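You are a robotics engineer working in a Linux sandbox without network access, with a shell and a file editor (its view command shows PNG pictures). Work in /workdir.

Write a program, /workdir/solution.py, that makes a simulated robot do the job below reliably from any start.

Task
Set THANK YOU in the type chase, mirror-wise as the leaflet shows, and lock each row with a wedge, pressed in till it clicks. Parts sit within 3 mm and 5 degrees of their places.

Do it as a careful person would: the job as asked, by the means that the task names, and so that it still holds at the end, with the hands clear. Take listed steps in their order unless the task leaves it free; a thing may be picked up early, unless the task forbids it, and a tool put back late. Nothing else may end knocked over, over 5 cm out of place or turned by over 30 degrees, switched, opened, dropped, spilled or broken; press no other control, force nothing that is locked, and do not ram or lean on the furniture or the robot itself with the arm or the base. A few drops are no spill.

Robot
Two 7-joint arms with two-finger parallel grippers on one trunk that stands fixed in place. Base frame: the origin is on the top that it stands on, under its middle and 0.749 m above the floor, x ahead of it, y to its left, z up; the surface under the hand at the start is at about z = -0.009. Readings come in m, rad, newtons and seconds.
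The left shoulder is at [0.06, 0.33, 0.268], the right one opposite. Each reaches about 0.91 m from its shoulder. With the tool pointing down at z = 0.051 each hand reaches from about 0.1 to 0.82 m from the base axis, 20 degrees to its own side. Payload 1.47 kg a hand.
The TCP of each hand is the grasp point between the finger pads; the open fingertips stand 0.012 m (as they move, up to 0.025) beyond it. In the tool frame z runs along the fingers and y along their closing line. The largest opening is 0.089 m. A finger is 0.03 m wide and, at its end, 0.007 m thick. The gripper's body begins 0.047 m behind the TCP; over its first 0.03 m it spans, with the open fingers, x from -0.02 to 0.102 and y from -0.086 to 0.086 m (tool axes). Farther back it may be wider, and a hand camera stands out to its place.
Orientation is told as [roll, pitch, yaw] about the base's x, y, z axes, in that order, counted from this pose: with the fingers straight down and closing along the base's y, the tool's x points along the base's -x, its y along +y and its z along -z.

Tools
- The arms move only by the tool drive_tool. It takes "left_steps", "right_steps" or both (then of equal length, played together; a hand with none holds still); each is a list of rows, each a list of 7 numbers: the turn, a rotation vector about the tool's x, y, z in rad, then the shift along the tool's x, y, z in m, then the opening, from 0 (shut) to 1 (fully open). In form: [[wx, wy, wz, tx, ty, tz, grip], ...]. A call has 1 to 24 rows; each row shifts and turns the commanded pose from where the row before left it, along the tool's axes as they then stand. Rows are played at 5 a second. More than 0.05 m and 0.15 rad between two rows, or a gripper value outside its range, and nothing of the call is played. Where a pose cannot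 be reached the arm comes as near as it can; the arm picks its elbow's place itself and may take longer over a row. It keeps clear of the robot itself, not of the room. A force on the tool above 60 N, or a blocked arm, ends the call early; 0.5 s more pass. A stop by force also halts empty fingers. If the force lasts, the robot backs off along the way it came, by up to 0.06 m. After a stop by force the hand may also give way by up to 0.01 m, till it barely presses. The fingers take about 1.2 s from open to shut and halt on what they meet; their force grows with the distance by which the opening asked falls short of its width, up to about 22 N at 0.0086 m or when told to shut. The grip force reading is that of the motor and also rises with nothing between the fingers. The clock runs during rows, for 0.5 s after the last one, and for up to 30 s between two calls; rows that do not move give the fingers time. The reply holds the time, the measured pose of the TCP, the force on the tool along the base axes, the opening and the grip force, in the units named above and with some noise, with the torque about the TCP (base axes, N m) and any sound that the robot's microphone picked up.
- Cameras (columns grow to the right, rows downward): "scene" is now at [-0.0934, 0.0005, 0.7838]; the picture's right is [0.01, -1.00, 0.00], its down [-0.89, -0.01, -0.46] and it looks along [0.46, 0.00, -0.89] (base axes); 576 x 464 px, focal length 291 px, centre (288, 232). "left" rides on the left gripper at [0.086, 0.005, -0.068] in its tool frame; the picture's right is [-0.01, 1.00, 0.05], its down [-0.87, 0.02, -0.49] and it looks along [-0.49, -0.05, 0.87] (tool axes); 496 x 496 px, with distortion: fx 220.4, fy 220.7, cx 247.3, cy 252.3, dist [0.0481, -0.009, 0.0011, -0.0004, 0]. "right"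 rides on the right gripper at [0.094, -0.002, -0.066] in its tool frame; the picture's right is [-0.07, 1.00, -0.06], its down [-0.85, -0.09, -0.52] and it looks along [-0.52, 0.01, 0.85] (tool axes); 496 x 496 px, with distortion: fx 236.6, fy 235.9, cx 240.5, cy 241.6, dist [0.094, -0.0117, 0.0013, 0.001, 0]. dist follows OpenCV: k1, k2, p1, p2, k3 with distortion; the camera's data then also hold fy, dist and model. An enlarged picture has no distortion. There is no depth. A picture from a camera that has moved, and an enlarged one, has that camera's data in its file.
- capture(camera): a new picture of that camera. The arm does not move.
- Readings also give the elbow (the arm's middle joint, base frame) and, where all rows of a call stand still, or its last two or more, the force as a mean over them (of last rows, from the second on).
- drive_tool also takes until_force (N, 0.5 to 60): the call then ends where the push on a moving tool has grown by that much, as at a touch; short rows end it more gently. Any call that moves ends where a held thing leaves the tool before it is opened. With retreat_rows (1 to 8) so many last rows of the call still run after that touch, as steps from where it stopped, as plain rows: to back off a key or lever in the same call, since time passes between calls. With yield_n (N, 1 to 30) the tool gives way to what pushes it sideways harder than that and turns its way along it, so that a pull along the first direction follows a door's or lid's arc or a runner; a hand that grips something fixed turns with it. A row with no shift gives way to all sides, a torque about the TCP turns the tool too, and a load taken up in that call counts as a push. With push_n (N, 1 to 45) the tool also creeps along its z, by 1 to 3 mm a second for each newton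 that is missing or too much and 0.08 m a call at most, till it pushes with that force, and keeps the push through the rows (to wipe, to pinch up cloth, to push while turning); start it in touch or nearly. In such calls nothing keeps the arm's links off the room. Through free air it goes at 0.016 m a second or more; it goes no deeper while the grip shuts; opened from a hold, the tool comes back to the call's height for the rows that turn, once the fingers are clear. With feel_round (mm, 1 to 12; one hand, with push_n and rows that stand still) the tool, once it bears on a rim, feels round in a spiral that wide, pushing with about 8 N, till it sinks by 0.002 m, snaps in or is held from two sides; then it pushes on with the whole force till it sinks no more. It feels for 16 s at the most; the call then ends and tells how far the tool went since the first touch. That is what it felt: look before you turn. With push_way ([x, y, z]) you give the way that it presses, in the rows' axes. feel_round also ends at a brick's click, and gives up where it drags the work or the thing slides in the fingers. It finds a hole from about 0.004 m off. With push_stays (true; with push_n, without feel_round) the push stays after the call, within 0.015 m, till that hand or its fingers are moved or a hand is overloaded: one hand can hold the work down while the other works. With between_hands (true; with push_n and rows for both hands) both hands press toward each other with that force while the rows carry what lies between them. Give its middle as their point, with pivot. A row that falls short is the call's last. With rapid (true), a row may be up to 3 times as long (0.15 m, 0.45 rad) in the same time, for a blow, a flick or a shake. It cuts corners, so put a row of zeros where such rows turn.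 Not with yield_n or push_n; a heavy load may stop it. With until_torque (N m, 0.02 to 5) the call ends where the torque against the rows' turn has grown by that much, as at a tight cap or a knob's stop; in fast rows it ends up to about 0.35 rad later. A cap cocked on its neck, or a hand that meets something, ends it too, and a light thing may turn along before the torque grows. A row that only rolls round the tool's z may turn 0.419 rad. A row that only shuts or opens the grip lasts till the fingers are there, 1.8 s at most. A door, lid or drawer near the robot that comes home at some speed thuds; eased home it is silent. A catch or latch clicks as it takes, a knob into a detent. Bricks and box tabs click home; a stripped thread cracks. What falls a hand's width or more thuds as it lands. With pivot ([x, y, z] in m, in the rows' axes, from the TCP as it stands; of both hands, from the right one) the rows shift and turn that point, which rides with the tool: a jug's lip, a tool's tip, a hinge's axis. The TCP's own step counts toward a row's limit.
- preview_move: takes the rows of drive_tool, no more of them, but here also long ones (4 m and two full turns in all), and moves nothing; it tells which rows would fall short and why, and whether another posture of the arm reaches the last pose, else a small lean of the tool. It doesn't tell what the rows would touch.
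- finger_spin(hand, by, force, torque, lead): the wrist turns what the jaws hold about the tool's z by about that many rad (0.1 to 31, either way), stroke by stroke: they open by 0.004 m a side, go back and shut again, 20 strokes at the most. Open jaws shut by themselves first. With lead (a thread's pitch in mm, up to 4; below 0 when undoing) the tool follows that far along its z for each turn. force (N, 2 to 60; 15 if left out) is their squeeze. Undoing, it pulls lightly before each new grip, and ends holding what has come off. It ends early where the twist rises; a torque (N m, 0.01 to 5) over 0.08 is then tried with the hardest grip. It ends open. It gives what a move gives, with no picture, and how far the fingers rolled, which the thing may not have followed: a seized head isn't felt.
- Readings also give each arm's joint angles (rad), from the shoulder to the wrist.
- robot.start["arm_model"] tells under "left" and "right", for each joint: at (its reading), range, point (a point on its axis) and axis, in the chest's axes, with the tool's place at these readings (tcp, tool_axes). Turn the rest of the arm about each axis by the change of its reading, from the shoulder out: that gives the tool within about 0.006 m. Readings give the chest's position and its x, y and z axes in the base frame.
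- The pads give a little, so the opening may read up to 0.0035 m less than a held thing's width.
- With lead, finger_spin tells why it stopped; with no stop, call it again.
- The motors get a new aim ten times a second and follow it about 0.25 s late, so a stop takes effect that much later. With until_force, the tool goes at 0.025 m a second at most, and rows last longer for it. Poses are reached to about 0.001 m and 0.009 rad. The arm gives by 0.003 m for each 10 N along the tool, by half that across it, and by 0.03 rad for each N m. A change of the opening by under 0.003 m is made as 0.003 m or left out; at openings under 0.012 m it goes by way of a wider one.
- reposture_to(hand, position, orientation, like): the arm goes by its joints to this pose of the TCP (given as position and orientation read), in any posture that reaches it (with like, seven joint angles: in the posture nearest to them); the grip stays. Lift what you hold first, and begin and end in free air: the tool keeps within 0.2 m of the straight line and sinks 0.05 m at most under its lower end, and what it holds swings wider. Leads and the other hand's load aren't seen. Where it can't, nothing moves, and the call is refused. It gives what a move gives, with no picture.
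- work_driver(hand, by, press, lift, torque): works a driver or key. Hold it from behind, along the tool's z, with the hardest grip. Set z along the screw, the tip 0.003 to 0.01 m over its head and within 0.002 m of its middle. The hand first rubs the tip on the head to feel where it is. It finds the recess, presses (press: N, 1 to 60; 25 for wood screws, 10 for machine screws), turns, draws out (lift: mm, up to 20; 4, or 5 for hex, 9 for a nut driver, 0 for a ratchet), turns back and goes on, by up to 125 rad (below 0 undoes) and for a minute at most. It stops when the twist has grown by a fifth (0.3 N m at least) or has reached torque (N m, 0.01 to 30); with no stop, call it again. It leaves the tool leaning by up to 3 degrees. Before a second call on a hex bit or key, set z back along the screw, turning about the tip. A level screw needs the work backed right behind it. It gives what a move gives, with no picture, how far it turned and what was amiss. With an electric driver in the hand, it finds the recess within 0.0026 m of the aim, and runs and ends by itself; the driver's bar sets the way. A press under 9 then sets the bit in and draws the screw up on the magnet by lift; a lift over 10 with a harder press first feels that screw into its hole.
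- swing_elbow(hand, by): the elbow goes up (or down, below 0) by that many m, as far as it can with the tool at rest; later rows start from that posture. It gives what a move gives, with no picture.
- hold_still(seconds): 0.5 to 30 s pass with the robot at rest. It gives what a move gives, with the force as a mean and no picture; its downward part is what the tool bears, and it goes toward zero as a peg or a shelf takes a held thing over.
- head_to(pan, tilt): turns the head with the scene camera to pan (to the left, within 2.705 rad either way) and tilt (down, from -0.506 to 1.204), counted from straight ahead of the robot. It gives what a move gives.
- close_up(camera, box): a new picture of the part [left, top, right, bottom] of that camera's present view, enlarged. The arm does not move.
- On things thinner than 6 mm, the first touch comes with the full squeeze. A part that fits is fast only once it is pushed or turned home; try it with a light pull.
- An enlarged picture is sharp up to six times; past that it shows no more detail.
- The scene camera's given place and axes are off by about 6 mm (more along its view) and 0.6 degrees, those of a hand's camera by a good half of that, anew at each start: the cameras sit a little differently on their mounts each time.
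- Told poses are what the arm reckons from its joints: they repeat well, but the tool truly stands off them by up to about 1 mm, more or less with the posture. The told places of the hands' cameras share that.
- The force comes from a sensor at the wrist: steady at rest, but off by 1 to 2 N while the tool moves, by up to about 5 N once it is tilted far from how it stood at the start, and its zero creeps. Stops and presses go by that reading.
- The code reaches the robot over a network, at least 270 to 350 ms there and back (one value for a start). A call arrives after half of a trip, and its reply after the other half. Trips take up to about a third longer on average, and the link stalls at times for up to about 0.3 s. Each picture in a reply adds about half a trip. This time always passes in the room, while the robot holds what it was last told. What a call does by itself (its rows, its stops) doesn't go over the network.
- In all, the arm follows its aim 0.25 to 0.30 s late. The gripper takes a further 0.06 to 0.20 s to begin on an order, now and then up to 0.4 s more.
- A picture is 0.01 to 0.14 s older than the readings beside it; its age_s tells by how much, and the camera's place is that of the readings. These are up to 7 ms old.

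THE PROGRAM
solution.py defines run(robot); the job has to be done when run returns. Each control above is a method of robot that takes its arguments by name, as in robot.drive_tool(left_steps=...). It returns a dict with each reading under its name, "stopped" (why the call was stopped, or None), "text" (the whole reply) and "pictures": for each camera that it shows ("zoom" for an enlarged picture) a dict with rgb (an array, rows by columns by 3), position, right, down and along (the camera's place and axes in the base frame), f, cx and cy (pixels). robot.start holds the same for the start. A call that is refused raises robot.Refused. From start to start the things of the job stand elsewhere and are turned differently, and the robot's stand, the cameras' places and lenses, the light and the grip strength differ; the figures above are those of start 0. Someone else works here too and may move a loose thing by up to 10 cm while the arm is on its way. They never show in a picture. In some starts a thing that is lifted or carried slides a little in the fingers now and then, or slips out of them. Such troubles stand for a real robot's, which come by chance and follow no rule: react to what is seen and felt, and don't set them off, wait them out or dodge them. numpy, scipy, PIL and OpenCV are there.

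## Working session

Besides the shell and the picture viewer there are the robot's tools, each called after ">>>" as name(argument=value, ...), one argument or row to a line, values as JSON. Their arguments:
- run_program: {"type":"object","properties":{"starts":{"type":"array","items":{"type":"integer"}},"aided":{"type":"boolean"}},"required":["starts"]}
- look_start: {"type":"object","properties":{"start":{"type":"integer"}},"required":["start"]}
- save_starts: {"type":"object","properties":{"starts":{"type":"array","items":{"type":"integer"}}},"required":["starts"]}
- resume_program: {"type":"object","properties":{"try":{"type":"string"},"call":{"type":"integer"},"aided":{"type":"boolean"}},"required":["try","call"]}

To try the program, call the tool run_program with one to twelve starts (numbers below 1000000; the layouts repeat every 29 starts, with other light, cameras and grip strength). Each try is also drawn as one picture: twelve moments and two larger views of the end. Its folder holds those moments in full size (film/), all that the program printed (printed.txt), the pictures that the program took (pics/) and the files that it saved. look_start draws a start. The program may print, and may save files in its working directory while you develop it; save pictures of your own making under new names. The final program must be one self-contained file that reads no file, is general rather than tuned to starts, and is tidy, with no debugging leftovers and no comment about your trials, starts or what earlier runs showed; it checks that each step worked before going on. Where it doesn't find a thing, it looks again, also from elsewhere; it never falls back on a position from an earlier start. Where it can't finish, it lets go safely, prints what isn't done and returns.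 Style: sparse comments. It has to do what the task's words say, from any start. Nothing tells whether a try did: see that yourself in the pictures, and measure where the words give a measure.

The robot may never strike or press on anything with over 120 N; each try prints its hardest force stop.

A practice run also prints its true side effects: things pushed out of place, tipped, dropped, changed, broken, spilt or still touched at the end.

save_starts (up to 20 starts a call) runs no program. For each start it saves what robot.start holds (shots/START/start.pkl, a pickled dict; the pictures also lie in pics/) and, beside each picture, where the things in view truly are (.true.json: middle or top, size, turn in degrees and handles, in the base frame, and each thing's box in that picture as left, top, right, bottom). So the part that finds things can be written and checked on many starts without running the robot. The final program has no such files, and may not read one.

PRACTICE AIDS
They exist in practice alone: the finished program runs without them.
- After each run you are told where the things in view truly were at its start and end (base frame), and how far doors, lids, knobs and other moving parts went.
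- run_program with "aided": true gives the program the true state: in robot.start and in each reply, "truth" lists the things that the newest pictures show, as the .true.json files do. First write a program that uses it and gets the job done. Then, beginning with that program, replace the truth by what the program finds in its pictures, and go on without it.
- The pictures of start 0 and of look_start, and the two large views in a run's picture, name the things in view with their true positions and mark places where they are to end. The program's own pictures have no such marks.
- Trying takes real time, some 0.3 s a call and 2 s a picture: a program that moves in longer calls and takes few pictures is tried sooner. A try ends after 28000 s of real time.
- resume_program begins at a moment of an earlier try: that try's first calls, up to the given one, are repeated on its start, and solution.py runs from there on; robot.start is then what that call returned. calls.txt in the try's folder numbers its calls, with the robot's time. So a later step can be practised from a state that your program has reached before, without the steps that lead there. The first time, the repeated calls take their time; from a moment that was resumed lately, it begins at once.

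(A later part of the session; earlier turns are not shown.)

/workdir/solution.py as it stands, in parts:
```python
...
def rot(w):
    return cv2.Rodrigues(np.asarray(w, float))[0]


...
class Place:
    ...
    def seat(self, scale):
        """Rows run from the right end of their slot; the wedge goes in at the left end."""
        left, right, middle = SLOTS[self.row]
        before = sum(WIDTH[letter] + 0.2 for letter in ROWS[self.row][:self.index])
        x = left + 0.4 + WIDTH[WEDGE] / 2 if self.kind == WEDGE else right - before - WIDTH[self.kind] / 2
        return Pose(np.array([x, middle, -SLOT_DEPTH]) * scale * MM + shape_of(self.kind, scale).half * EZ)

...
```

>>> run_program(
  starts=[5011,6120,7205,8314,9427,10532,11637,12741,13847,14951,16055,17166],
)

```text
start 5011: the program ran to its end; ended at 714 s after 375 calls; force stops 0; side effects: none; picture: runs/032_start5011/film.png
truly, at the start (base frame, m): type chase middle [0.32, 0.027, 0.006], turned 91.0 degrees; letter t block middle [0.468, -0.117, 0.014], turned -85.0 degrees; letter h block middle [0.302, -0.17, 0.018], turned -77.0 degrees; letter a block middle [0.341, -0.296, 0.018], turned -129.0 degrees; letter n block middle [0.481, 0.318, 0.018], turned 66.0 degrees; letter k block middle [0.465, -0.196, 0.018], turned 94.0 degrees; letter y block middle [0.461, 0.246, 0.018], turned -1.0 degrees; letter o block middle [0.31, 0.282, 0.018], turned -138.0 degrees; letter u block middle [0.41, 0.204, 0.018], turned 67.0 degrees; locking wedge middle [0.406, 0.357, 0.01], turned 122.0 degrees; locking wedge middle [0.4, -0.309, 0.012], turned -96.0 degrees; right type board middle [0.367, -0.212, 0.002], turned -97.0 degrees; left type board middle [0.385, 0.261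, 0.002], turned -92.0 degrees; type leaflet middle [0.642, -0.006, 0.13], turned -93.0 degrees; yellow star t-shirt middle [0.49, 0.501, 0.033], its own corners (two of the hem, then the upper outer ends) [[0.491, 0.421, 0.003], [0.486, 0.494, 0.003], [0.59, 0.546, 0.003], [0.411, 0.449, 0.003]], the middle of its top edge [0.516, 0.584, 0.007], 21% lying open; shirt basket middle [0.499, 0.497, 0.038], turned -2.0 degrees
truly, at the end (base frame, m): type chase middle [0.32, 0.027, 0.006], turned 91.0 degrees; letter t block middle [0.289, 0.099, 0.017], turned 91.0 degrees; letter h block middle [0.289, 0.071, 0.017], turned -89.0 degrees; letter a block middle [0.289, 0.038, 0.017], turned 91.0 degrees; letter n block middle [0.29, 0.005, 0.017], turned 91.0 degrees; letter k block middle [0.29, -0.027, 0.017], turned 91.0 degrees; letter y block middle [0.35, 0.062, 0.017], turned 91.0 degrees; letter o block middle [0.351, 0.03, 0.017], turned -89.0 degrees; letter u block middle [0.351, 0.004, 0.017], turned 91.0 degrees; locking wedge middle [0.29, -0.053, 0.015], turned 91.0 degrees; locking wedge middle [0.351, -0.019, 0.015], turned 90.0 degrees; left type board middle [0.385, 0.261, 0.002], turned -92.0 degrees; yellow star t-shirt middle [0.49, 0.501, 0.033], its own corners (two of the hem, then the upper outer ends) [[0.491, 0.421, 0.003], [0.486, 0.494, 0.003], [0.59, 0.546, 0.003], [0.411, 0.449, 0.003]], the middle of its top edge [0.516, 0.584, 0.007], 21% lying open; right type board middle [0.367, -0.212, 0.002], turned -97.0 degrees; shirt basket middle [0.499, 0.497, 0.038], turned -2.0 degrees
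THANK YOU is set and both rows are locked.

start 6120: the program ran to its end; ended at 910 s after 462 calls; force stops 0; side effects: none; picture: runs/032_start6120/film.png
truly, at the start (base frame, m): type chase middle [0.255, 0.046, 0.0], turned 133.0 degrees; letter t block middle [0.213, -0.081, 0.008], turned -123.0 degrees; letter h block middle [0.236, 0.28, 0.012], turned -29.0 degrees; letter a block middle [0.219, -0.26, 0.012], turned -141.0 degrees; letter n block middle [0.181, 0.273, 0.012], turned -1.0 degrees; letter k block middle [0.32, -0.103, 0.009], turned -30.0 degrees; letter y block middle [0.393, 0.253, 0.012], turned -146.0 degrees; letter o block middle [0.1, -0.208, 0.012], turned 158.0 degrees; letter u block middle [0.297, 0.355, 0.012], turned -103.0 degrees; locking wedge middle [0.257, 0.193, -0.001], turned -98.0 degrees; locking wedge middle [0.162, -0.277, -0.001], turned 75.0 degrees; type leaflet middle [0.516, 0.039, 0.125], turned -99.0 degrees; yellow star t-shirt middle [0.444, 0.502, 0.028], its own corners (two of the hem, then the upper outer ends) [[0.434, 0.424, -0.002], [0.439, 0.496, -0.002], [0.55, 0.532, -0.003], [0.358, 0.463, -0.003]], the middle of its top edge [0.482, 0.58, 0.001], 20% lying open; shirt basket middle [0.453, 0.498, 0.037], turned -11.0 degrees; left type board middle [0.294, 0.287, -0.004], turned -104.0 degrees; right type board middle [0.212, -0.185, -0.004], turned -101.0 degrees
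truly, at the end (base frame, m): type chase middle [0.255, 0.046, 0.0], turned 133.0 degrees; letter t block middle [0.185, 0.077, 0.011], turned 133.0 degrees; letter h block middle [0.204, 0.056, 0.011], turned -47.0 degrees; letter a block middle [0.226, 0.034, 0.011], turned 134.0 degrees; letter n block middle [0.247, 0.01, 0.011], turned -47.0 degrees; letter k block middle [0.27, -0.012, 0.011], turned 134.0 degrees; letter y block middle [0.253, 0.09, 0.011], turned 133.0 degrees; letter o block middle [0.274, 0.068, 0.011], turned -47.0 degrees; letter u block middle [0.292, 0.049, 0.011], turned 133.0 degrees; locking wedge middle [0.287, -0.031, 0.009], turned 133.0 degrees; locking wedge middle [0.307, 0.034, 0.009], turned -47.0 degrees; left type board middle [0.294, 0.287, -0.004], turned -104.0 degrees; yellow star t-shirt middle [0.444, 0.502, 0.028], its own corners (two of the hem, then the upper outer ends) [[0.434, 0.424, -0.002], [0.439, 0.496, -0.002], [0.55, 0.532, -0.003], [0.358, 0.463, -0.003]], the middle of its top edge [0.482, 0.58, 0.001], 20% lying open; shirt basket middle [0.453, 0.498, 0.037], turned -11.0 degrees; right type board middle [0.212, -0.185, -0.004], turned -101.0 degrees; type leaflet middle [0.516, 0.039, 0.125], turned -99.0 degrees
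Setback: the fingers met something on the way to the wedge.
Setback: the wedge is not in the fingers.
Setback: the wedge is not in the fingers.
Setback: the fingers did not close on the U.
Setback: the U is not where it was.
THANK YOU is set and both rows are locked.

start 7205: the program ran to its end; ended at 765 s after 383 calls; force stops 0; side effects: none; picture: runs/032_start7205/film.png
truly, at the start (base frame, m): type chase middle [0.183, -0.101, 0.0], turned 0.0 degrees; letter t block middle [0.403, -0.196, 0.004], turned -38.0 degrees; letter h block middle [0.337, 0.108, 0.012], turned 43.0 degrees; letter a block middle [0.311, -0.411, 0.009], turned -167.0 degrees; letter n block middle [0.319, -0.36, 0.012], turned 102.0 degrees; letter k block middle [0.173, 0.184, 0.012], turned 5.0 degrees; letter y block middle [0.367, -0.292, 0.012], turned 47.0 degrees; letter o block middle [0.272, 0.218, 0.012], turned -56.0 degrees; letter u block middle [0.151, 0.11, 0.012], turned -14.0 degrees; locking wedge middle [0.327, 0.235, 0.008], turned 84.0 degrees; locking wedge middle [0.301, -0.224, 0.007], turned 91.0 degrees; type leaflet middle [0.523, -0.052, 0.125], turned -82.0 degrees; right type board middle [0.319, -0.311, -0.003], turned -89.0 degrees; left type board middle [0.243, 0.157, -0.003], turned -91.0 degrees
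truly, at the end (base frame, m): type chase middle [0.183, -0.101, 0.0], turned 0.0 degrees; letter t block middle [0.251, -0.074, 0.01], turned 0.0 degrees; letter h block middle [0.224, -0.074, 0.01], turned 0.0 degrees; letter a block middle [0.194, -0.073, 0.01], turned 0.0 degrees; letter n block middle [0.163, -0.073, 0.01], turned -180.0 degrees; letter k block middle [0.133, -0.074, 0.01], turned 0.0 degrees; letter y block middle [0.215, -0.13, 0.01], turned 0.0 degrees; letter o block middle [0.186, -0.129, 0.01], turned 180.0 degrees; letter u block middle [0.161, -0.129, 0.01], turned 0.0 degrees; locking wedge middle [0.141, -0.129, 0.009], turned 0.0 degrees; locking wedge middle [0.109, -0.073, 0.009], turned 180.0 degrees; yellow star t-shirt middle [0.291, 0.411, 0.028], its own corners (two of the hem, then the upper outer ends) [[0.307, 0.334, -0.002], [0.288, 0.404, -0.003], [0.38, 0.475, -0.003], [0.223, 0.345, -0.003]], the middle of its top edge [0.3, 0.498, 0.001], 21% lying open; shirt basket middle [0.3, 0.409, 0.033], turned 9.0 degrees; right type board middle [0.319, -0.311, -0.003], turned -89.0 degrees; left type board middle [0.243, 0.157, -0.003], turned -91.0 degrees; type leaflet middle [0.523, -0.052, 0.125], turned -82.0 degrees
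THANK YOU is set and both rows are locked.

start 8314: the program ran to its end; ended at 868 s after 406 calls; force stops 0; side effects: none; picture: runs/032_start8314/film.png
truly, at the start (base frame, m): type chase middle [0.268, -0.083, 0.001], turned -24.0 degrees; letter t block middle [0.307, -0.264, 0.013], turned -129.0 degrees; letter h block middle [0.208, 0.107, 0.013], turned 119.0 degrees; letter a block middle [0.154, -0.353, 0.013], turned -126.0 degrees; letter n block middle [0.261, -0.237, 0.013], turned -158.0 degrees; letter k block middle [0.374, 0.147, 0.013], turned -46.0 degrees; letter y block middle [0.347, 0.063, 0.013], turned -176.0 degrees; letter o block middle [0.292, 0.168, 0.013], turned 95.0 degrees; letter u block middle [0.347, -0.401, 0.013], turned -61.0 degrees; locking wedge middle [0.252, 0.082, 0.008], turned 166.0 degrees; locking wedge middle [0.159, -0.235, 0.0], turned -159.0 degrees; type leaflet middle [0.522, -0.168, 0.126], turned -96.0 degrees; left type board middle [0.292, 0.141, -0.003], turned -95.0 degrees; right type board middle [0.251, -0.333, -0.003], turned -78.0 degrees; yellow star t-shirt middle [0.4, 0.375, 0.029], its own corners (two of the hem, then the upper outer ends) [[0.399, 0.296, -0.001], [0.396, 0.368, -0.002], [0.501, 0.418, -0.002], [0.32, 0.325, -0.002]], the middle of its top edge [0.428, 0.458, 0.002], 21% lying open; shirt basket middle [0.409, 0.372, 0.034], turned -4.0 degrees
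truly, at the end (base frame, m): type chase middle [0.268, -0.083, 0.001], turned -25.0 degrees; letter t block middle [0.342, -0.085, 0.011], turned -25.0 degrees; letter h block middle [0.318, -0.074, 0.011], turned 155.0 degrees; letter a block middle [0.29, -0.062, 0.011], turned -25.0 degrees; letter n block middle [0.262, -0.048, 0.011], turned 155.0 degrees; letter k block middle [0.234, -0.036, 0.011], turned -25.0 degrees; letter y block middle [0.286, -0.122, 0.011], turned -24.0 degrees; letter o block middle [0.259, -0.11, 0.011], turned -24.0 degrees; letter u block middle [0.236, -0.1, 0.011], turned -24.0 degrees; locking wedge middle [0.211, -0.025, 0.01], turned 155.0 degrees; locking wedge middle [0.217, -0.091, 0.01], turned -25.0 degrees; yellow star t-shirt middle [0.4, 0.375, 0.029], its own corners (two of the hem, then the upper outer ends) [[0.399, 0.296, -0.001], [0.396, 0.368, -0.002], [0.501, 0.418, -0.002], [0.32, 0.325, -0.002]], the middle of its top edge [0.428, 0.458, 0.002], 21% lying open; shirt basket middle [0.409, 0.372, 0.034], turned -4.0 degrees; right type board middle [0.251, -0.333, -0.003], turned -78.0 degrees; type leaflet middle [0.522, -0.168, 0.126], turned -96.0 degrees; left type board middle [0.292, 0.141, -0.003], turned -95.0 degrees
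Setback: the fingers met something on the way to the wedge.
THANK YOU is set and both rows are locked.

start 9427: the program ran to its end; ended at 733 s after 377 calls; force stops 0; side effects: none; picture: runs/032_start9427/film.png
truly, at the start (base frame, m): type chase middle [0.263, -0.031, 0.0], turned -11.0 degrees; letter t block middle [0.185, -0.166, 0.007], turned 23.0 degrees; letter h block middle [0.398, 0.28, 0.012], turned 127.0 degrees; letter a block middle [0.257, -0.249, 0.012], turned -140.0 degrees; letter n block middle [0.275, -0.186, 0.012], turned 65.0 degrees; letter k block middle [0.294, 0.284, 0.012], turned -101.0 degrees; letter y block middle [0.427, 0.165, 0.012], turned -6.0 degrees; letter o block middle [0.371, 0.224, 0.012], turned 20.0 degrees; letter u block middle [0.375, -0.316, 0.012], turned 30.0 degrees; locking wedge middle [0.233, 0.266, 0.007], turned 161.0 degrees; locking wedge middle [0.335, -0.187, 0.007], turned 87.0 degrees; type leaflet middle [0.55, -0.03, 0.124], turned -95.0 degrees; left type board middle [0.335, 0.226, -0.004], turned -97.0 degrees; right type board middle [0.302, -0.25, -0.004], turned -99.0 degrees; yellow star t-shirt middle [0.438, 0.459, 0.027], its own corners (two of the hem, then the upper outer ends) [[0.437, 0.38, -0.003], [0.434, 0.453, -0.003], [0.539, 0.502, -0.003], [0.358, 0.41, -0.003]], the middle of its top edge [0.466, 0.542, 0.001], 20% lying open; shirt basket middle [0.447, 0.456, 0.035], turned -4.0 degrees
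truly, at the end (base frame, m): type chase middle [0.263, -0.031, 0.0], turned -11.0 degrees; letter t block middle [0.338, -0.016, 0.01], turned -11.0 degrees; letter h block middle [0.311, -0.01, 0.01], turned -11.0 degrees; letter a block middle [0.28, -0.004, 0.01], turned -11.0 degrees; letter n block middle [0.249, 0.002, 0.01], turned -11.0 degrees; letter k block middle [0.217, 0.008, 0.01], turned -11.0 degrees; letter y block middle [0.291, -0.066, 0.01], turned -11.0 degrees; letter o block middle [0.261, -0.06, 0.01], turned -11.0 degrees; letter u block middle [0.235, -0.055, 0.01], turned -11.0 degrees; locking wedge middle [0.214, -0.051, 0.009], turned -11.0 degrees; locking wedge middle [0.193, 0.012, 0.009], turned 169.0 degrees; yellow star t-shirt middle [0.438, 0.459, 0.027], its own corners (two of the hem, then the upper outer ends) [[0.437, 0.38, -0.003], [0.434, 0.453, -0.003], [0.539, 0.502, -0.003], [0.358, 0.41, -0.003]], the middle of its top edge [0.466, 0.542, 0.001], 20% lying open; shirt basket middle [0.447, 0.456, 0.035], turned -4.0 degrees; right type board middle [0.302, -0.25, -0.004], turned -99.0 degrees; left type board middle [0.335, 0.226, -0.004], turned -97.0 degrees
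Setback: the K is not in the fingers.
THANK YOU is set and both rows are locked.

start 10532: the program ran to its end; ended at 892 s after 466 calls; force stops 0; side effects: none; picture: runs/032_start10532/film.png
truly, at the start (base frame, m): type chase middle [0.373, -0.052, 0.002], turned -159.0 degrees; letter t block middle [0.269, -0.174, 0.007], turned -84.0 degrees; letter h block middle [0.35, -0.21, 0.013], turned 155.0 degrees; letter a block middle [0.486, -0.157, 0.006], turned 10.0 degrees; letter n block middle [0.385, 0.226, 0.013], turned 33.0 degrees; letter k block middle [0.255, 0.193, 0.013], turned 53.0 degrees; letter y block middle [0.4, 0.119, 0.013], turned 107.0 degrees; letter o block middle [0.375, -0.371, 0.013], turned -106.0 degrees; letter u block middle [0.264, 0.084, 0.013], turned 107.0 degrees; locking wedge middle [0.264, 0.267, 0.009], turned 87.0 degrees; locking wedge middle [0.285, -0.274, 0.009], turned -113.0 degrees; type leaflet middle [0.592, 0.0, 0.127], turned -79.0 degrees; left type board middle [0.308, 0.176, -0.002], turned -84.0 degrees; right type board middle [0.385, -0.287, -0.002], turned -86.0 degrees; yellow star t-shirt middle [0.347, 0.442, 0.03], its own corners (two of the hem, then the upper outer ends) [[0.367, 0.365, 0.0], [0.344, 0.434, 0.0], [0.434, 0.509, -0.001], [0.282, 0.373, -0.001]], the middle of its top edge [0.353, 0.529, 0.003], 20% lying open; shirt basket middle [0.356, 0.44, 0.04], turned 11.0 degrees
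truly, at the end (base frame, m): type chase middle [0.373, -0.052, 0.002], turned -160.0 degrees; letter t block middle [0.319, -0.103, 0.012], turned -160.0 degrees; letter h block middle [0.344, -0.093, 0.012], turned -160.0 degrees; letter a block middle [0.372, -0.083, 0.012], turned -160.0 degrees; letter n block middle [0.401, -0.072, 0.012], turned 20.0 degrees; letter k block middle [0.43, -0.061, 0.012], turned -160.0 degrees; letter y block middle [0.332, -0.037, 0.012], turned -160.0 degrees; letter o block middle [0.36, -0.027, 0.012], turned 20.0 degrees; letter u block middle [0.385, -0.017, 0.012], turned -160.0 degrees; locking wedge middle [0.403, -0.011, 0.01], turned 20.0 degrees; locking wedge middle [0.453, -0.052, 0.01], turned -160.0 degrees; yellow star t-shirt middle [0.347, 0.442, 0.03], its own corners (two of the hem, then the upper outer ends) [[0.367, 0.365, 0.0], [0.344, 0.434, 0.0], [0.434, 0.509, -0.001], [0.282, 0.373, -0.001]], the middle of its top edge [0.353, 0.529, 0.003], 20% lying open; shirt basket middle [0.356, 0.44, 0.04], turned 11.0 degrees; right type board middle [0.385, -0.287, -0.002], turned -86.0 degrees; left type board middle [0.308, 0.176, -0.002], turned -84.0 degrees; mailer leaflet middle [0.225, 0.79, 0.147], turned -79.0 degrees
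THANK YOU is set and both rows are locked.

start 11637: the program ran to its end; ended at 874 s after 448 calls; force stops 0; side effects: none; picture: runs/032_start11637/film.png
truly, at the start (base frame, m): type chase middle [0.267, -0.154, 0.004], turned 0.0 degrees; letter t block middle [0.342, -0.316, 0.015], turned 72.0 degrees; letter h block middle [0.374, -0.41, 0.015], turned -9.0 degrees; letter a block middle [0.26, -0.431, 0.015], turned -66.0 degrees; letter n block middle [0.45, 0.08, 0.015], turned -148.0 degrees; letter k block middle [0.339, 0.128, 0.015], turned -127.0 degrees; letter y block middle [0.508, 0.15, 0.012], turned -144.0 degrees; letter o block middle [0.28, -0.288, 0.015], turned -177.0 degrees; letter u block middle [0.299, 0.0, 0.015], turned 102.0 degrees; locking wedge middle [0.41, 0.139, 0.01], turned 161.0 degrees; locking wedge middle [0.249, -0.274, 0.01], turned 148.0 degrees; left type board middle [0.377, 0.074, -0.001], turned -104.0 degrees; right type board middle [0.309, -0.376, -0.001], turned -102.0 degrees; type leaflet middle [0.574, -0.222, 0.128], turned -101.0 degrees; yellow star t-shirt middle [0.509, 0.308, 0.031], its own corners (two of the hem, then the upper outer ends) [[0.5, 0.229, 0.001], [0.504, 0.302, 0.001], [0.614, 0.34, 0.0], [0.424, 0.267, 0.0]], the middle of its top edge [0.545, 0.387, 0.004], 20% lying open; shirt basket middle [0.517, 0.303, 0.04], turned -10.0 degrees
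truly, at the end (base frame, m): type chase middle [0.267, -0.154, 0.004], turned 0.0 degrees; letter t block middle [0.339, -0.124, 0.014], turned 0.0 degrees; letter h block middle [0.31, -0.124, 0.014], turned 0.0 degrees; letter a block middle [0.278, -0.124, 0.014], turned 0.0 degrees; letter n block middle [0.246, -0.125, 0.014], turned 180.0 degrees; letter k block middle [0.214, -0.125, 0.014], turned 0.0 degrees; letter y block middle [0.301, -0.184, 0.014], turned 0.0 degrees; letter o block middle [0.27, -0.184, 0.014], turned 0.0 degrees; letter u block middle [0.244, -0.184, 0.014], turned 0.0 degrees; locking wedge middle [0.222, -0.184, 0.012], turned -180.0 degrees; locking wedge middle [0.188, -0.124, 0.012], turned -179.0 degrees; right type board middle [0.309, -0.376, -0.001], turned -102.0 degrees; yellow star t-shirt middle [0.509, 0.308, 0.031], its own corners (two of the hem, then the upper outer ends) [[0.5, 0.229, 0.001], [0.504, 0.302, 0.001], [0.614, 0.34, 0.0], [0.424, 0.267, 0.0]], the middle of its top edge [0.545, 0.387, 0.004], 20% lying open; shirt basket middle [0.517, 0.303, 0.04], turned -10.0 degrees; type leaflet middle [0.574, -0.222, 0.128], turned -101.0 degrees; mailer leaflet middle [0.518, 0.676, 0.148], turned -100.0 degrees
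Setback: the wedge of THANK is not in its place.
THANK YOU is set and both rows are locked.

start 12741: the program ran to its end; ended at 735 s after 372 calls; force stops 0; side effects: none; picture: runs/032_start12741/film.png
truly, at the start (base frame, m): type chase middle [0.232, -0.001, 0.007], turned -94.0 degrees; letter t block middle [0.178, -0.157, 0.018], turned -14.0 degrees; letter h block middle [0.33, -0.261, 0.018], turned 172.0 degrees; letter a block middle [0.211, -0.267, 0.018], turned 59.0 degrees; letter n block middle [0.423, 0.273, 0.018], turned -76.0 degrees; letter k block middle [0.391, 0.169, 0.018], turned 20.0 degrees; letter y block middle [0.165, -0.261, 0.018], turned 76.0 degrees; letter o block middle [0.281, 0.232, 0.018], turned 55.0 degrees; letter u block middle [0.272, -0.284, 0.018], turned -107.0 degrees; locking wedge middle [0.262, 0.288, 0.014], turned 145.0 degrees; locking wedge middle [0.333, 0.29, 0.014], turned 94.0 degrees; type leaflet middle [0.528, -0.011, 0.131], turned -97.0 degrees; left type board middle [0.314, 0.222, 0.003], turned -102.0 degrees; right type board middle [0.25, -0.237, 0.003], turned -98.0 degrees; yellow star t-shirt middle [0.437, 0.451, 0.034], its own corners (two of the hem, then the upper outer ends) [[0.43, 0.372, 0.004], [0.432, 0.445, 0.004], [0.541, 0.486, 0.004], [0.353, 0.407, 0.004]], the middle of its top edge [0.471, 0.531, 0.008], 20% lying open; shirt basket middle [0.445, 0.447, 0.04], turned -8.0 degrees
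truly, at the end (base frame, m): type chase middle [0.232, -0.001, 0.007], turned -94.0 degrees; letter t block middle [0.256, -0.072, 0.017], turned -94.0 degrees; letter h block middle [0.258, -0.044, 0.017], turned -94.0 degrees; letter a block middle [0.26, -0.014, 0.017], turned -94.0 degrees; letter n block middle [0.262, 0.017, 0.017], turned 86.0 degrees; letter k block middle [0.264, 0.048, 0.017], turned -94.0 degrees; letter y block middle [0.201, -0.031, 0.017], turned -94.0 degrees; letter o block middle [0.204, -0.002, 0.017], turned -94.0 degrees; letter u block middle [0.206, 0.023, 0.017], turned -94.0 degrees; locking wedge middle [0.266, 0.073, 0.015], turned 86.0 degrees; locking wedge middle [0.207, 0.044, 0.015], turned 86.0 degrees; yellow star t-shirt middle [0.437, 0.451, 0.034], its own corners (two of the hem, then the upper outer ends) [[0.43, 0.372, 0.004], [0.432, 0.445, 0.004], [0.541, 0.486, 0.004], [0.353, 0.407, 0.004]], the middle of its top edge [0.471, 0.531, 0.008], 20% lying open; shirt basket middle [0.445, 0.447, 0.04], turned -8.0 degrees; left type board middle [0.314, 0.222, 0.003], turned -102.0 degrees; right type board middle [0.25, -0.237, 0.003], turned -98.0 degrees
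THANK YOU is set and both rows are locked.

start 13847: the program ran to its end; ended at 859 s after 430 calls; force stops 0; side effects: none; picture: runs/032_start13847/film.png
truly, at the start (base frame, m): type chase middle [0.301, -0.047, 0.003], turned 177.0 degrees; letter t block middle [0.28, -0.337, 0.015], turned -86.0 degrees; letter h block middle [0.19, 0.102, 0.012], turned -9.0 degrees; letter a block middle [0.298, -0.182, 0.015], turned 14.0 degrees; letter n block middle [0.363, 0.284, 0.015], turned -160.0 degrees; letter k block middle [0.308, 0.182, 0.015], turned -121.0 degrees; letter y block middle [0.195, -0.3, 0.015], turned -85.0 degrees; letter o block middle [0.306, 0.269, 0.015], turned 5.0 degrees; letter u block middle [0.178, -0.185, 0.015], turned -173.0 degrees; locking wedge middle [0.177, 0.235, 0.01], turned -154.0 degrees; locking wedge middle [0.262, -0.297, 0.01], turned -70.0 degrees; type leaflet middle [0.542, 0.023, 0.128], turned -94.0 degrees; left type board middle [0.273, 0.202, -0.001], turned -94.0 degrees; right type board middle [0.26, -0.252, -0.001], turned -92.0 degrees
truly, at the end (base frame, m): type chase middle [0.301, -0.047, 0.003], turned 177.0 degrees; letter t block middle [0.232, -0.072, 0.013], turned 177.0 degrees; letter h block middle [0.259, -0.073, 0.013], turned -3.0 degrees; letter a block middle [0.289, -0.075, 0.013], turned 177.0 degrees; letter n block middle [0.319, -0.077, 0.013], turned 176.0 degrees; letter k block middle [0.35, -0.078, 0.013], turned 177.0 degrees; letter y block middle [0.27, -0.017, 0.013], turned 177.0 degrees; letter o block middle [0.3, -0.019, 0.013], turned -3.0 degrees; letter u block middle [0.324, -0.02, 0.013], turned 177.0 degrees; locking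 wedge middle [0.345, -0.021, 0.012], turned 177.0 degrees; locking wedge middle [0.374, -0.079, 0.012], turned 177.0 degrees; yellow star t-shirt middle [0.386, 0.436, 0.031], its own corners (two of the hem, then the upper outer ends) [[0.388, 0.356, 0.001], [0.382, 0.429, 0.001], [0.487, 0.481, 0.0], [0.307, 0.384, 0.0]], the middle of its top edge [0.413, 0.519, 0.004], 20% lying open; shirt basket middle [0.396, 0.432, 0.036], turned -2.0 degrees; right type board middle [0.26, -0.252, -0.001], turned -92.0 degrees; left type board middle [0.273, 0.202, -0.001], turned -94.0 degrees
THANK YOU is set and both rows are locked.

start 14951: the program ran to its end; ended at 738 s after 392 calls; force stops 0; side effects: none; picture: runs/032_start14951/film.png
truly, at the start (base frame, m): type chase middle [0.328, -0.118, -0.001], turned 13.0 degrees; letter t block middle [0.275, 0.221, 0.01], turned -139.0 degrees; letter h block middle [0.403, 0.128, 0.01], turned -100.0 degrees; letter a block middle [0.426, -0.364, 0.01], turned -142.0 degrees; letter n block middle [0.429, 0.072, 0.01], turned 131.0 degrees; letter k block middle [0.271, 0.094, 0.01], turned -169.0 degrees; letter y block middle [0.313, -0.336, 0.01], turned 102.0 degrees; letter o block middle [0.409, -0.254, 0.01], turned -153.0 degrees; letter u block middle [0.445, -0.294, 0.01], turned -133.0 degrees; locking wedge middle [0.326, 0.224, 0.006], turned 106.0 degrees; locking wedge middle [0.244, -0.248, 0.003], turned -126.0 degrees; type leaflet middle [0.618, -0.019, 0.123], turned -82.0 degrees; right type board middle [0.372, -0.307, -0.006], turned -83.0 degrees; left type board middle [0.343, 0.158, -0.006], turned -85.0 degrees
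truly, at the end (base frame, m): type chase middle [0.328, -0.118, -0.001], turned 13.0 degrees; letter t block middle [0.389, -0.075, 0.009], turned 13.0 degrees; letter h block middle [0.362, -0.081, 0.009], turned -167.0 degrees; letter a block middle [0.332, -0.088, 0.009], turned 13.0 degrees; letter n block middle [0.301, -0.094, 0.009], turned -167.0 degrees; letter k block middle [0.271, -0.101, 0.009], turned 12.0 degrees; letter y block middle [0.366, -0.139, 0.009], turned 13.0 degrees; letter o block middle [0.337, -0.145, 0.009], turned -167.0 degrees; letter u block middle [0.312, -0.151, 0.009], turned 12.0 degrees; locking wedge middle [0.292, -0.156, 0.007], turned 13.0 degrees; locking wedge middle [0.247, -0.107, 0.007], turned 13.0 degrees; yellow star t-shirt middle [0.419, 0.411, 0.026], its own corners (two of the hem, then the upper outer ends) [[0.43, 0.332, -0.004], [0.416, 0.403, -0.004], [0.513, 0.467, -0.005], [0.346, 0.35, -0.005]], the middle of its top edge [0.435, 0.496, -0.001], 20% lying open; shirt basket middle [0.428, 0.408, 0.032], turned 4.0 degrees; right type board middle [0.372, -0.307, -0.006], turned -83.0 degrees; left type board middle [0.343, 0.158, -0.006], turned -85.0 degrees; mailer leaflet middle [0.34, 0.77, 0.143], turned -86.0 degrees
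THANK YOU is set and both rows are locked.

start 16055: the program ran to its end; ended at 728 s after 372 calls; force stops 0; side effects: none; picture: runs/032_start16055/film.png
truly, at the start (base frame, m): type chase middle [0.264, -0.084, 0.001], turned 179.0 degrees; letter t block middle [0.239, 0.095, 0.013], turned -54.0 degrees; letter h block middle [0.282, 0.2, 0.013], turned 94.0 degrees; letter a block middle [0.202, -0.276, 0.013], turned -87.0 degrees; letter n block middle [0.323, 0.073, 0.013], turned -122.0 degrees; letter k block middle [0.384, -0.245, 0.005], turned -78.0 degrees; letter y block middle [0.335, 0.125, 0.013], turned -16.0 degrees; letter o block middle [0.257, -0.272, 0.013], turned 63.0 degrees; letter u block middle [0.293, -0.4, 0.013], turned -149.0 degrees; locking wedge middle [0.203, 0.147, 0.008], turned -135.0 degrees; locking wedge middle [0.261, -0.33, 0.008], turned 154.0 degrees; left type board middle [0.3, 0.142, -0.004], turned -97.0 degrees; type leaflet middle [0.563, -0.107, 0.125], turned -92.0 degrees; right type board middle [0.278, -0.351, -0.004], turned -98.0 degrees; yellow star t-shirt middle [0.405, 0.375, 0.028], its own corners (two of the hem, then the upper outer ends) [[0.406, 0.295, -0.002], [0.401, 0.368, -0.003], [0.506, 0.419, -0.003], [0.326, 0.324, -0.003]], the middle of its top edge [0.432, 0.457, 0.001], 20% lying open; shirt basket middle [0.415, 0.371, 0.033], turned -3.0 degrees
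truly, at the end (base frame, m): type chase middle [0.264, -0.084, 0.001], turned 179.0 degrees; letter t block middle [0.19, -0.114, 0.011], turned 179.0 degrees; letter h block middle [0.219, -0.114, 0.011], turned -1.0 degrees; letter a block middle [0.251, -0.114, 0.011], turned 179.0 degrees; letter n block middle [0.284, -0.114, 0.011], turned 180.0 degrees; letter k block middle [0.318, -0.115, 0.011], turned 179.0 degrees; letter y block middle [0.229, -0.053, 0.011], turned 180.0 degrees; letter o block middle [0.261, -0.053, 0.011], turned -1.0 degrees; letter u block middle [0.288, -0.053, 0.011], turned 179.0 degrees; locking wedge middle [0.31, -0.054, 0.01], turned 179.0 degrees; locking wedge middle [0.343, -0.115, 0.01], turned 179.0 degrees; yellow star t-shirt middle [0.405, 0.375, 0.028], its own corners (two of the hem, then the upper outer ends) [[0.406, 0.295, -0.002], [0.401, 0.368, -0.003], [0.506, 0.419, -0.003], [0.326, 0.324, -0.003]], the middle of its top edge [0.432, 0.457, 0.001], 20% lying open; shirt basket middle [0.415, 0.371, 0.033], turned -3.0 degrees; right type board middle [0.278, -0.351, -0.004], turned -98.0 degrees; left type board middle [0.3, 0.142, -0.004], turned -97.0 degrees; mailer leaflet middle [0.372, 0.742, 0.145], turned -93.0 degrees
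THANK YOU is set and both rows are locked.

start 17166: the program ran to its end; ended at 809 s after 409 calls; force stops 0; side effects: none; picture: runs/032_start17166/film.png
truly, at the start (base frame, m): type chase middle [0.267, -0.027, 0.002], turned -102.0 degrees; letter t block middle [0.228, 0.145, 0.014], turned -20.0 degrees; letter h block middle [0.394, 0.272, 0.014], turned -25.0 degrees; letter a block middle [0.181, -0.22, 0.014], turned -6.0 degrees; letter n block middle [0.358, 0.21, 0.014], turned 118.0 degrees; letter k block middle [0.173, -0.287, 0.014], turned 163.0 degrees; letter y block middle [0.423, 0.128, 0.014], turned 2.0 degrees; letter o block middle [0.377, -0.318, 0.014], turned -151.0 degrees; letter u block middle [0.349, -0.239, 0.014], turned 12.0 degrees; locking wedge middle [0.371, 0.13, 0.009], turned -3.0 degrees; locking wedge middle [0.267, -0.227, 0.009], turned 12.0 degrees; left type board middle [0.326, 0.199, -0.002], turned -96.0 degrees; type leaflet middle [0.569, -0.032, 0.126], turned -91.0 degrees; yellow star t-shirt middle [0.448, 0.436, 0.029], its own corners (two of the hem, then the upper outer ends) [[0.445, 0.356, -0.001], [0.444, 0.429, -0.001], [0.55, 0.475, -0.002], [0.366, 0.388, -0.002]], the middle of its top edge [0.479, 0.517, 0.002], 20% lying open; shirt basket middle [0.457, 0.432, 0.036], turned -5.0 degrees; right type board middle [0.285, -0.272, -0.002], turned -94.0 degrees
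truly, at the end (base frame, m): type chase middle [0.267, -0.027, 0.002], turned -102.0 degrees; letter t block middle [0.282, -0.104, 0.012], turned -102.0 degrees; letter h block middle [0.287, -0.076, 0.012], turned -102.0 degrees; letter a block middle [0.294, -0.045, 0.012], turned -102.0 degrees; letter n block middle [0.301, -0.013, 0.012], turned 77.0 degrees; letter k block middle [0.308, 0.019, 0.012], turned -103.0 degrees; letter y block middle [0.231, -0.054, 0.012], turned -102.0 degrees; letter o block middle [0.238, -0.024, 0.012], turned -102.0 degrees; letter u block middle [0.243, 0.002, 0.012], turned -102.0 degrees; locking wedge middle [0.313, 0.044, 0.011], turned 78.0 degrees; locking wedge middle [0.248, 0.023, 0.011], turned 78.0 degrees; yellow star t-shirt middle [0.448, 0.436, 0.029], its own corners (two of the hem, then the upper outer ends) [[0.445, 0.356, -0.001], [0.444, 0.429, -0.001], [0.55, 0.475, -0.002], [0.366, 0.388, -0.002]], the middle of its top edge [0.479, 0.517, 0.002], 20% lying open; shirt basket middle [0.457, 0.432, 0.036], turned -5.0 degrees; right type board middle [0.285, -0.272, -0.002], turned -94.0 degrees; left type board middle [0.326, 0.199, -0.002], turned -96.0 degrees
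THANK YOU is set and both rows are locked.
```

```bash
cd /workdir; cat > /tmp/chk.py <<'E'
import sys; sys.path.insert(0,'/workdir')
import numpy as np, solution as S
D='''5011 320 27 91|289 99 91|289 71 -89|289 38 91|290 5 91|290 -27 91|290 -53 91|350 62 91|351 30 -89|351 4 91|351 -19 90
6120 255 46 133|185 77 133|204 56 -47|226 34 134|247 10 -47|270 -12 134|287 -31 133|253 90 133|274 68 -47|292 49 133|307 34 -47
7205 183 -101 0|251 -74 0|224 -74 0|194 -73 0|163 -73 -180|133 -74 0|109 -73 180|215 -130 0|186 -129 180|161 -129 0|141 -129 0
8314 268 -83 -25|342 -85 -25|318 -74 155|290 -62 -25|262 -48 155|234 -36 -25|211 -25 155|286 -122 -24|259 -110 -24|236 -100 -24|217 -91 -25
9427 263 -31 -11|338 -16 -11|311 -10 -11|280 -4 -11|249 2 -11|217 8 -11|193 12 169|291 -66 -11|261 -60 -11|235 -55 -11|214 -51 -11
10532 373 -52 -160|319 -103 -160|344 -93 -160|372 -83 -160|401 -72 20|430 -61 -160|453 -52 -160|332 -37 -160|360 -27 20|385 -17 -160|403 -11 20
11637 267 -154 0|339 -124 0|310 -124 0|278 -124 0|246 -125 180|214 -125 0|188 -124 -179|301 -184 0|270 -184 0|244 -184 0|222 -184 -180
12741 232 -1 -94|256 -72 -94|258 -44 -94|260 -14 -94|262 17 86|264 48 -94|266 73 86|201 -31 -94|204 -2 -94|206 23 -94|207 44 86
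13847 301 -47 177|232 -72 177|259 -73 -3|289 -75 177|319 -77 176|350 -78 177|374 -79 177|270 -17 177|300 -19 -3|324 -20 177|345 -21 177
14951 328 -118 13|389 -75 13|362 -81 -167|332 -88 13|301 -94 -167|271 -101 12|247 -107 13|366 -139 13|337 -145 -167|312 -151 12|292 -156 13
16055 264 -84 179|190 -114 179|219 -114 -1|251 -114 179|284 -114 180|318 -115 179|343 -115 179|229 -53 180|261 -53 -1|288 -53 179|310 -54 179
17166 267 -27 -102|282 -104 -102|287 -76 -102|294 -45 -102|301 -13 77|308 19 -103|313 44 78|231 -54 -102|238 -24 -102|243 2 -102|248 23 78'''
P=[S.Place(r,i) for r,w in enumerate(S.ROWS) for i in range(len(w)+1)]
N=np.array([p.seat(1.0).p[:2]*1e3 for p in P])
for l in D.splitlines():
    s,rest=l.split(' ',1);A=np.array([list(map(float,x.split())) for x in rest.split('|')]);c=A[0];A=A[1:]
    Q=(A[:,:2]-c[:2])@S.rot(S.EZ*np.radians(c[2]))[:2,:2];k=(Q*N).sum()/(N*N).sum()
    per=np.array([180 if p.kind in S.EITHER_WAY else 360 for p in P]);da=(A[:,2]-c[2]+per/2)%per-per/2
    print(s,f'scale {k:.3f} worst {np.linalg.norm(Q-k*N,axis=1).max():.1f} mm {np.abs(da).max():.0f} deg')
E
python3 /tmp/chk.py; cmp solution.py runs/032_start5011/solution.py && echo same file
```

```text
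5011 scale 1.084 worst 1.2 mm 1 deg
6120 scale 1.050 worst 1.2 mm 1 deg
7205 scale 1.000 worst 1.1 mm 0 deg
8314 scale 1.020 worst 1.3 mm 1 deg
9427 scale 1.047 worst 1.1 mm 0 deg
10532 scale 1.015 worst 1.2 mm 0 deg
11637 scale 1.065 worst 0.9 mm 1 deg
12741 scale 1.022 worst 1.1 mm 0 deg
13847 scale 1.008 worst 1.1 mm 1 deg
14951 scale 1.029 worst 0.7 mm 1 deg
16055 scale 1.087 worst 1.5 mm 1 deg
17166 scale 1.069 worst 1.0 mm 1 deg
same file
```

View /workdir/runs/032_start11637/film.png

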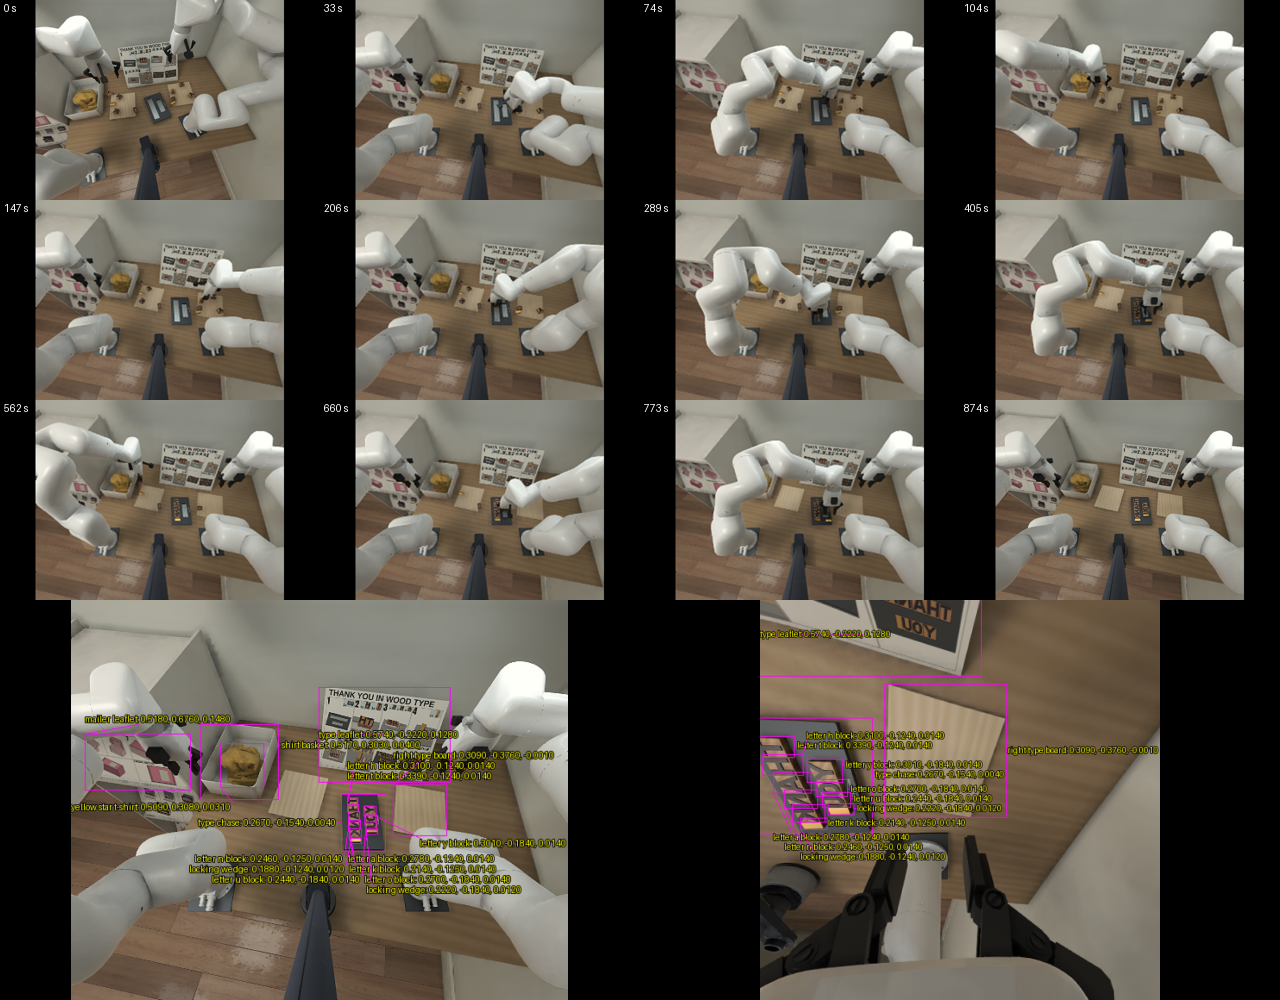

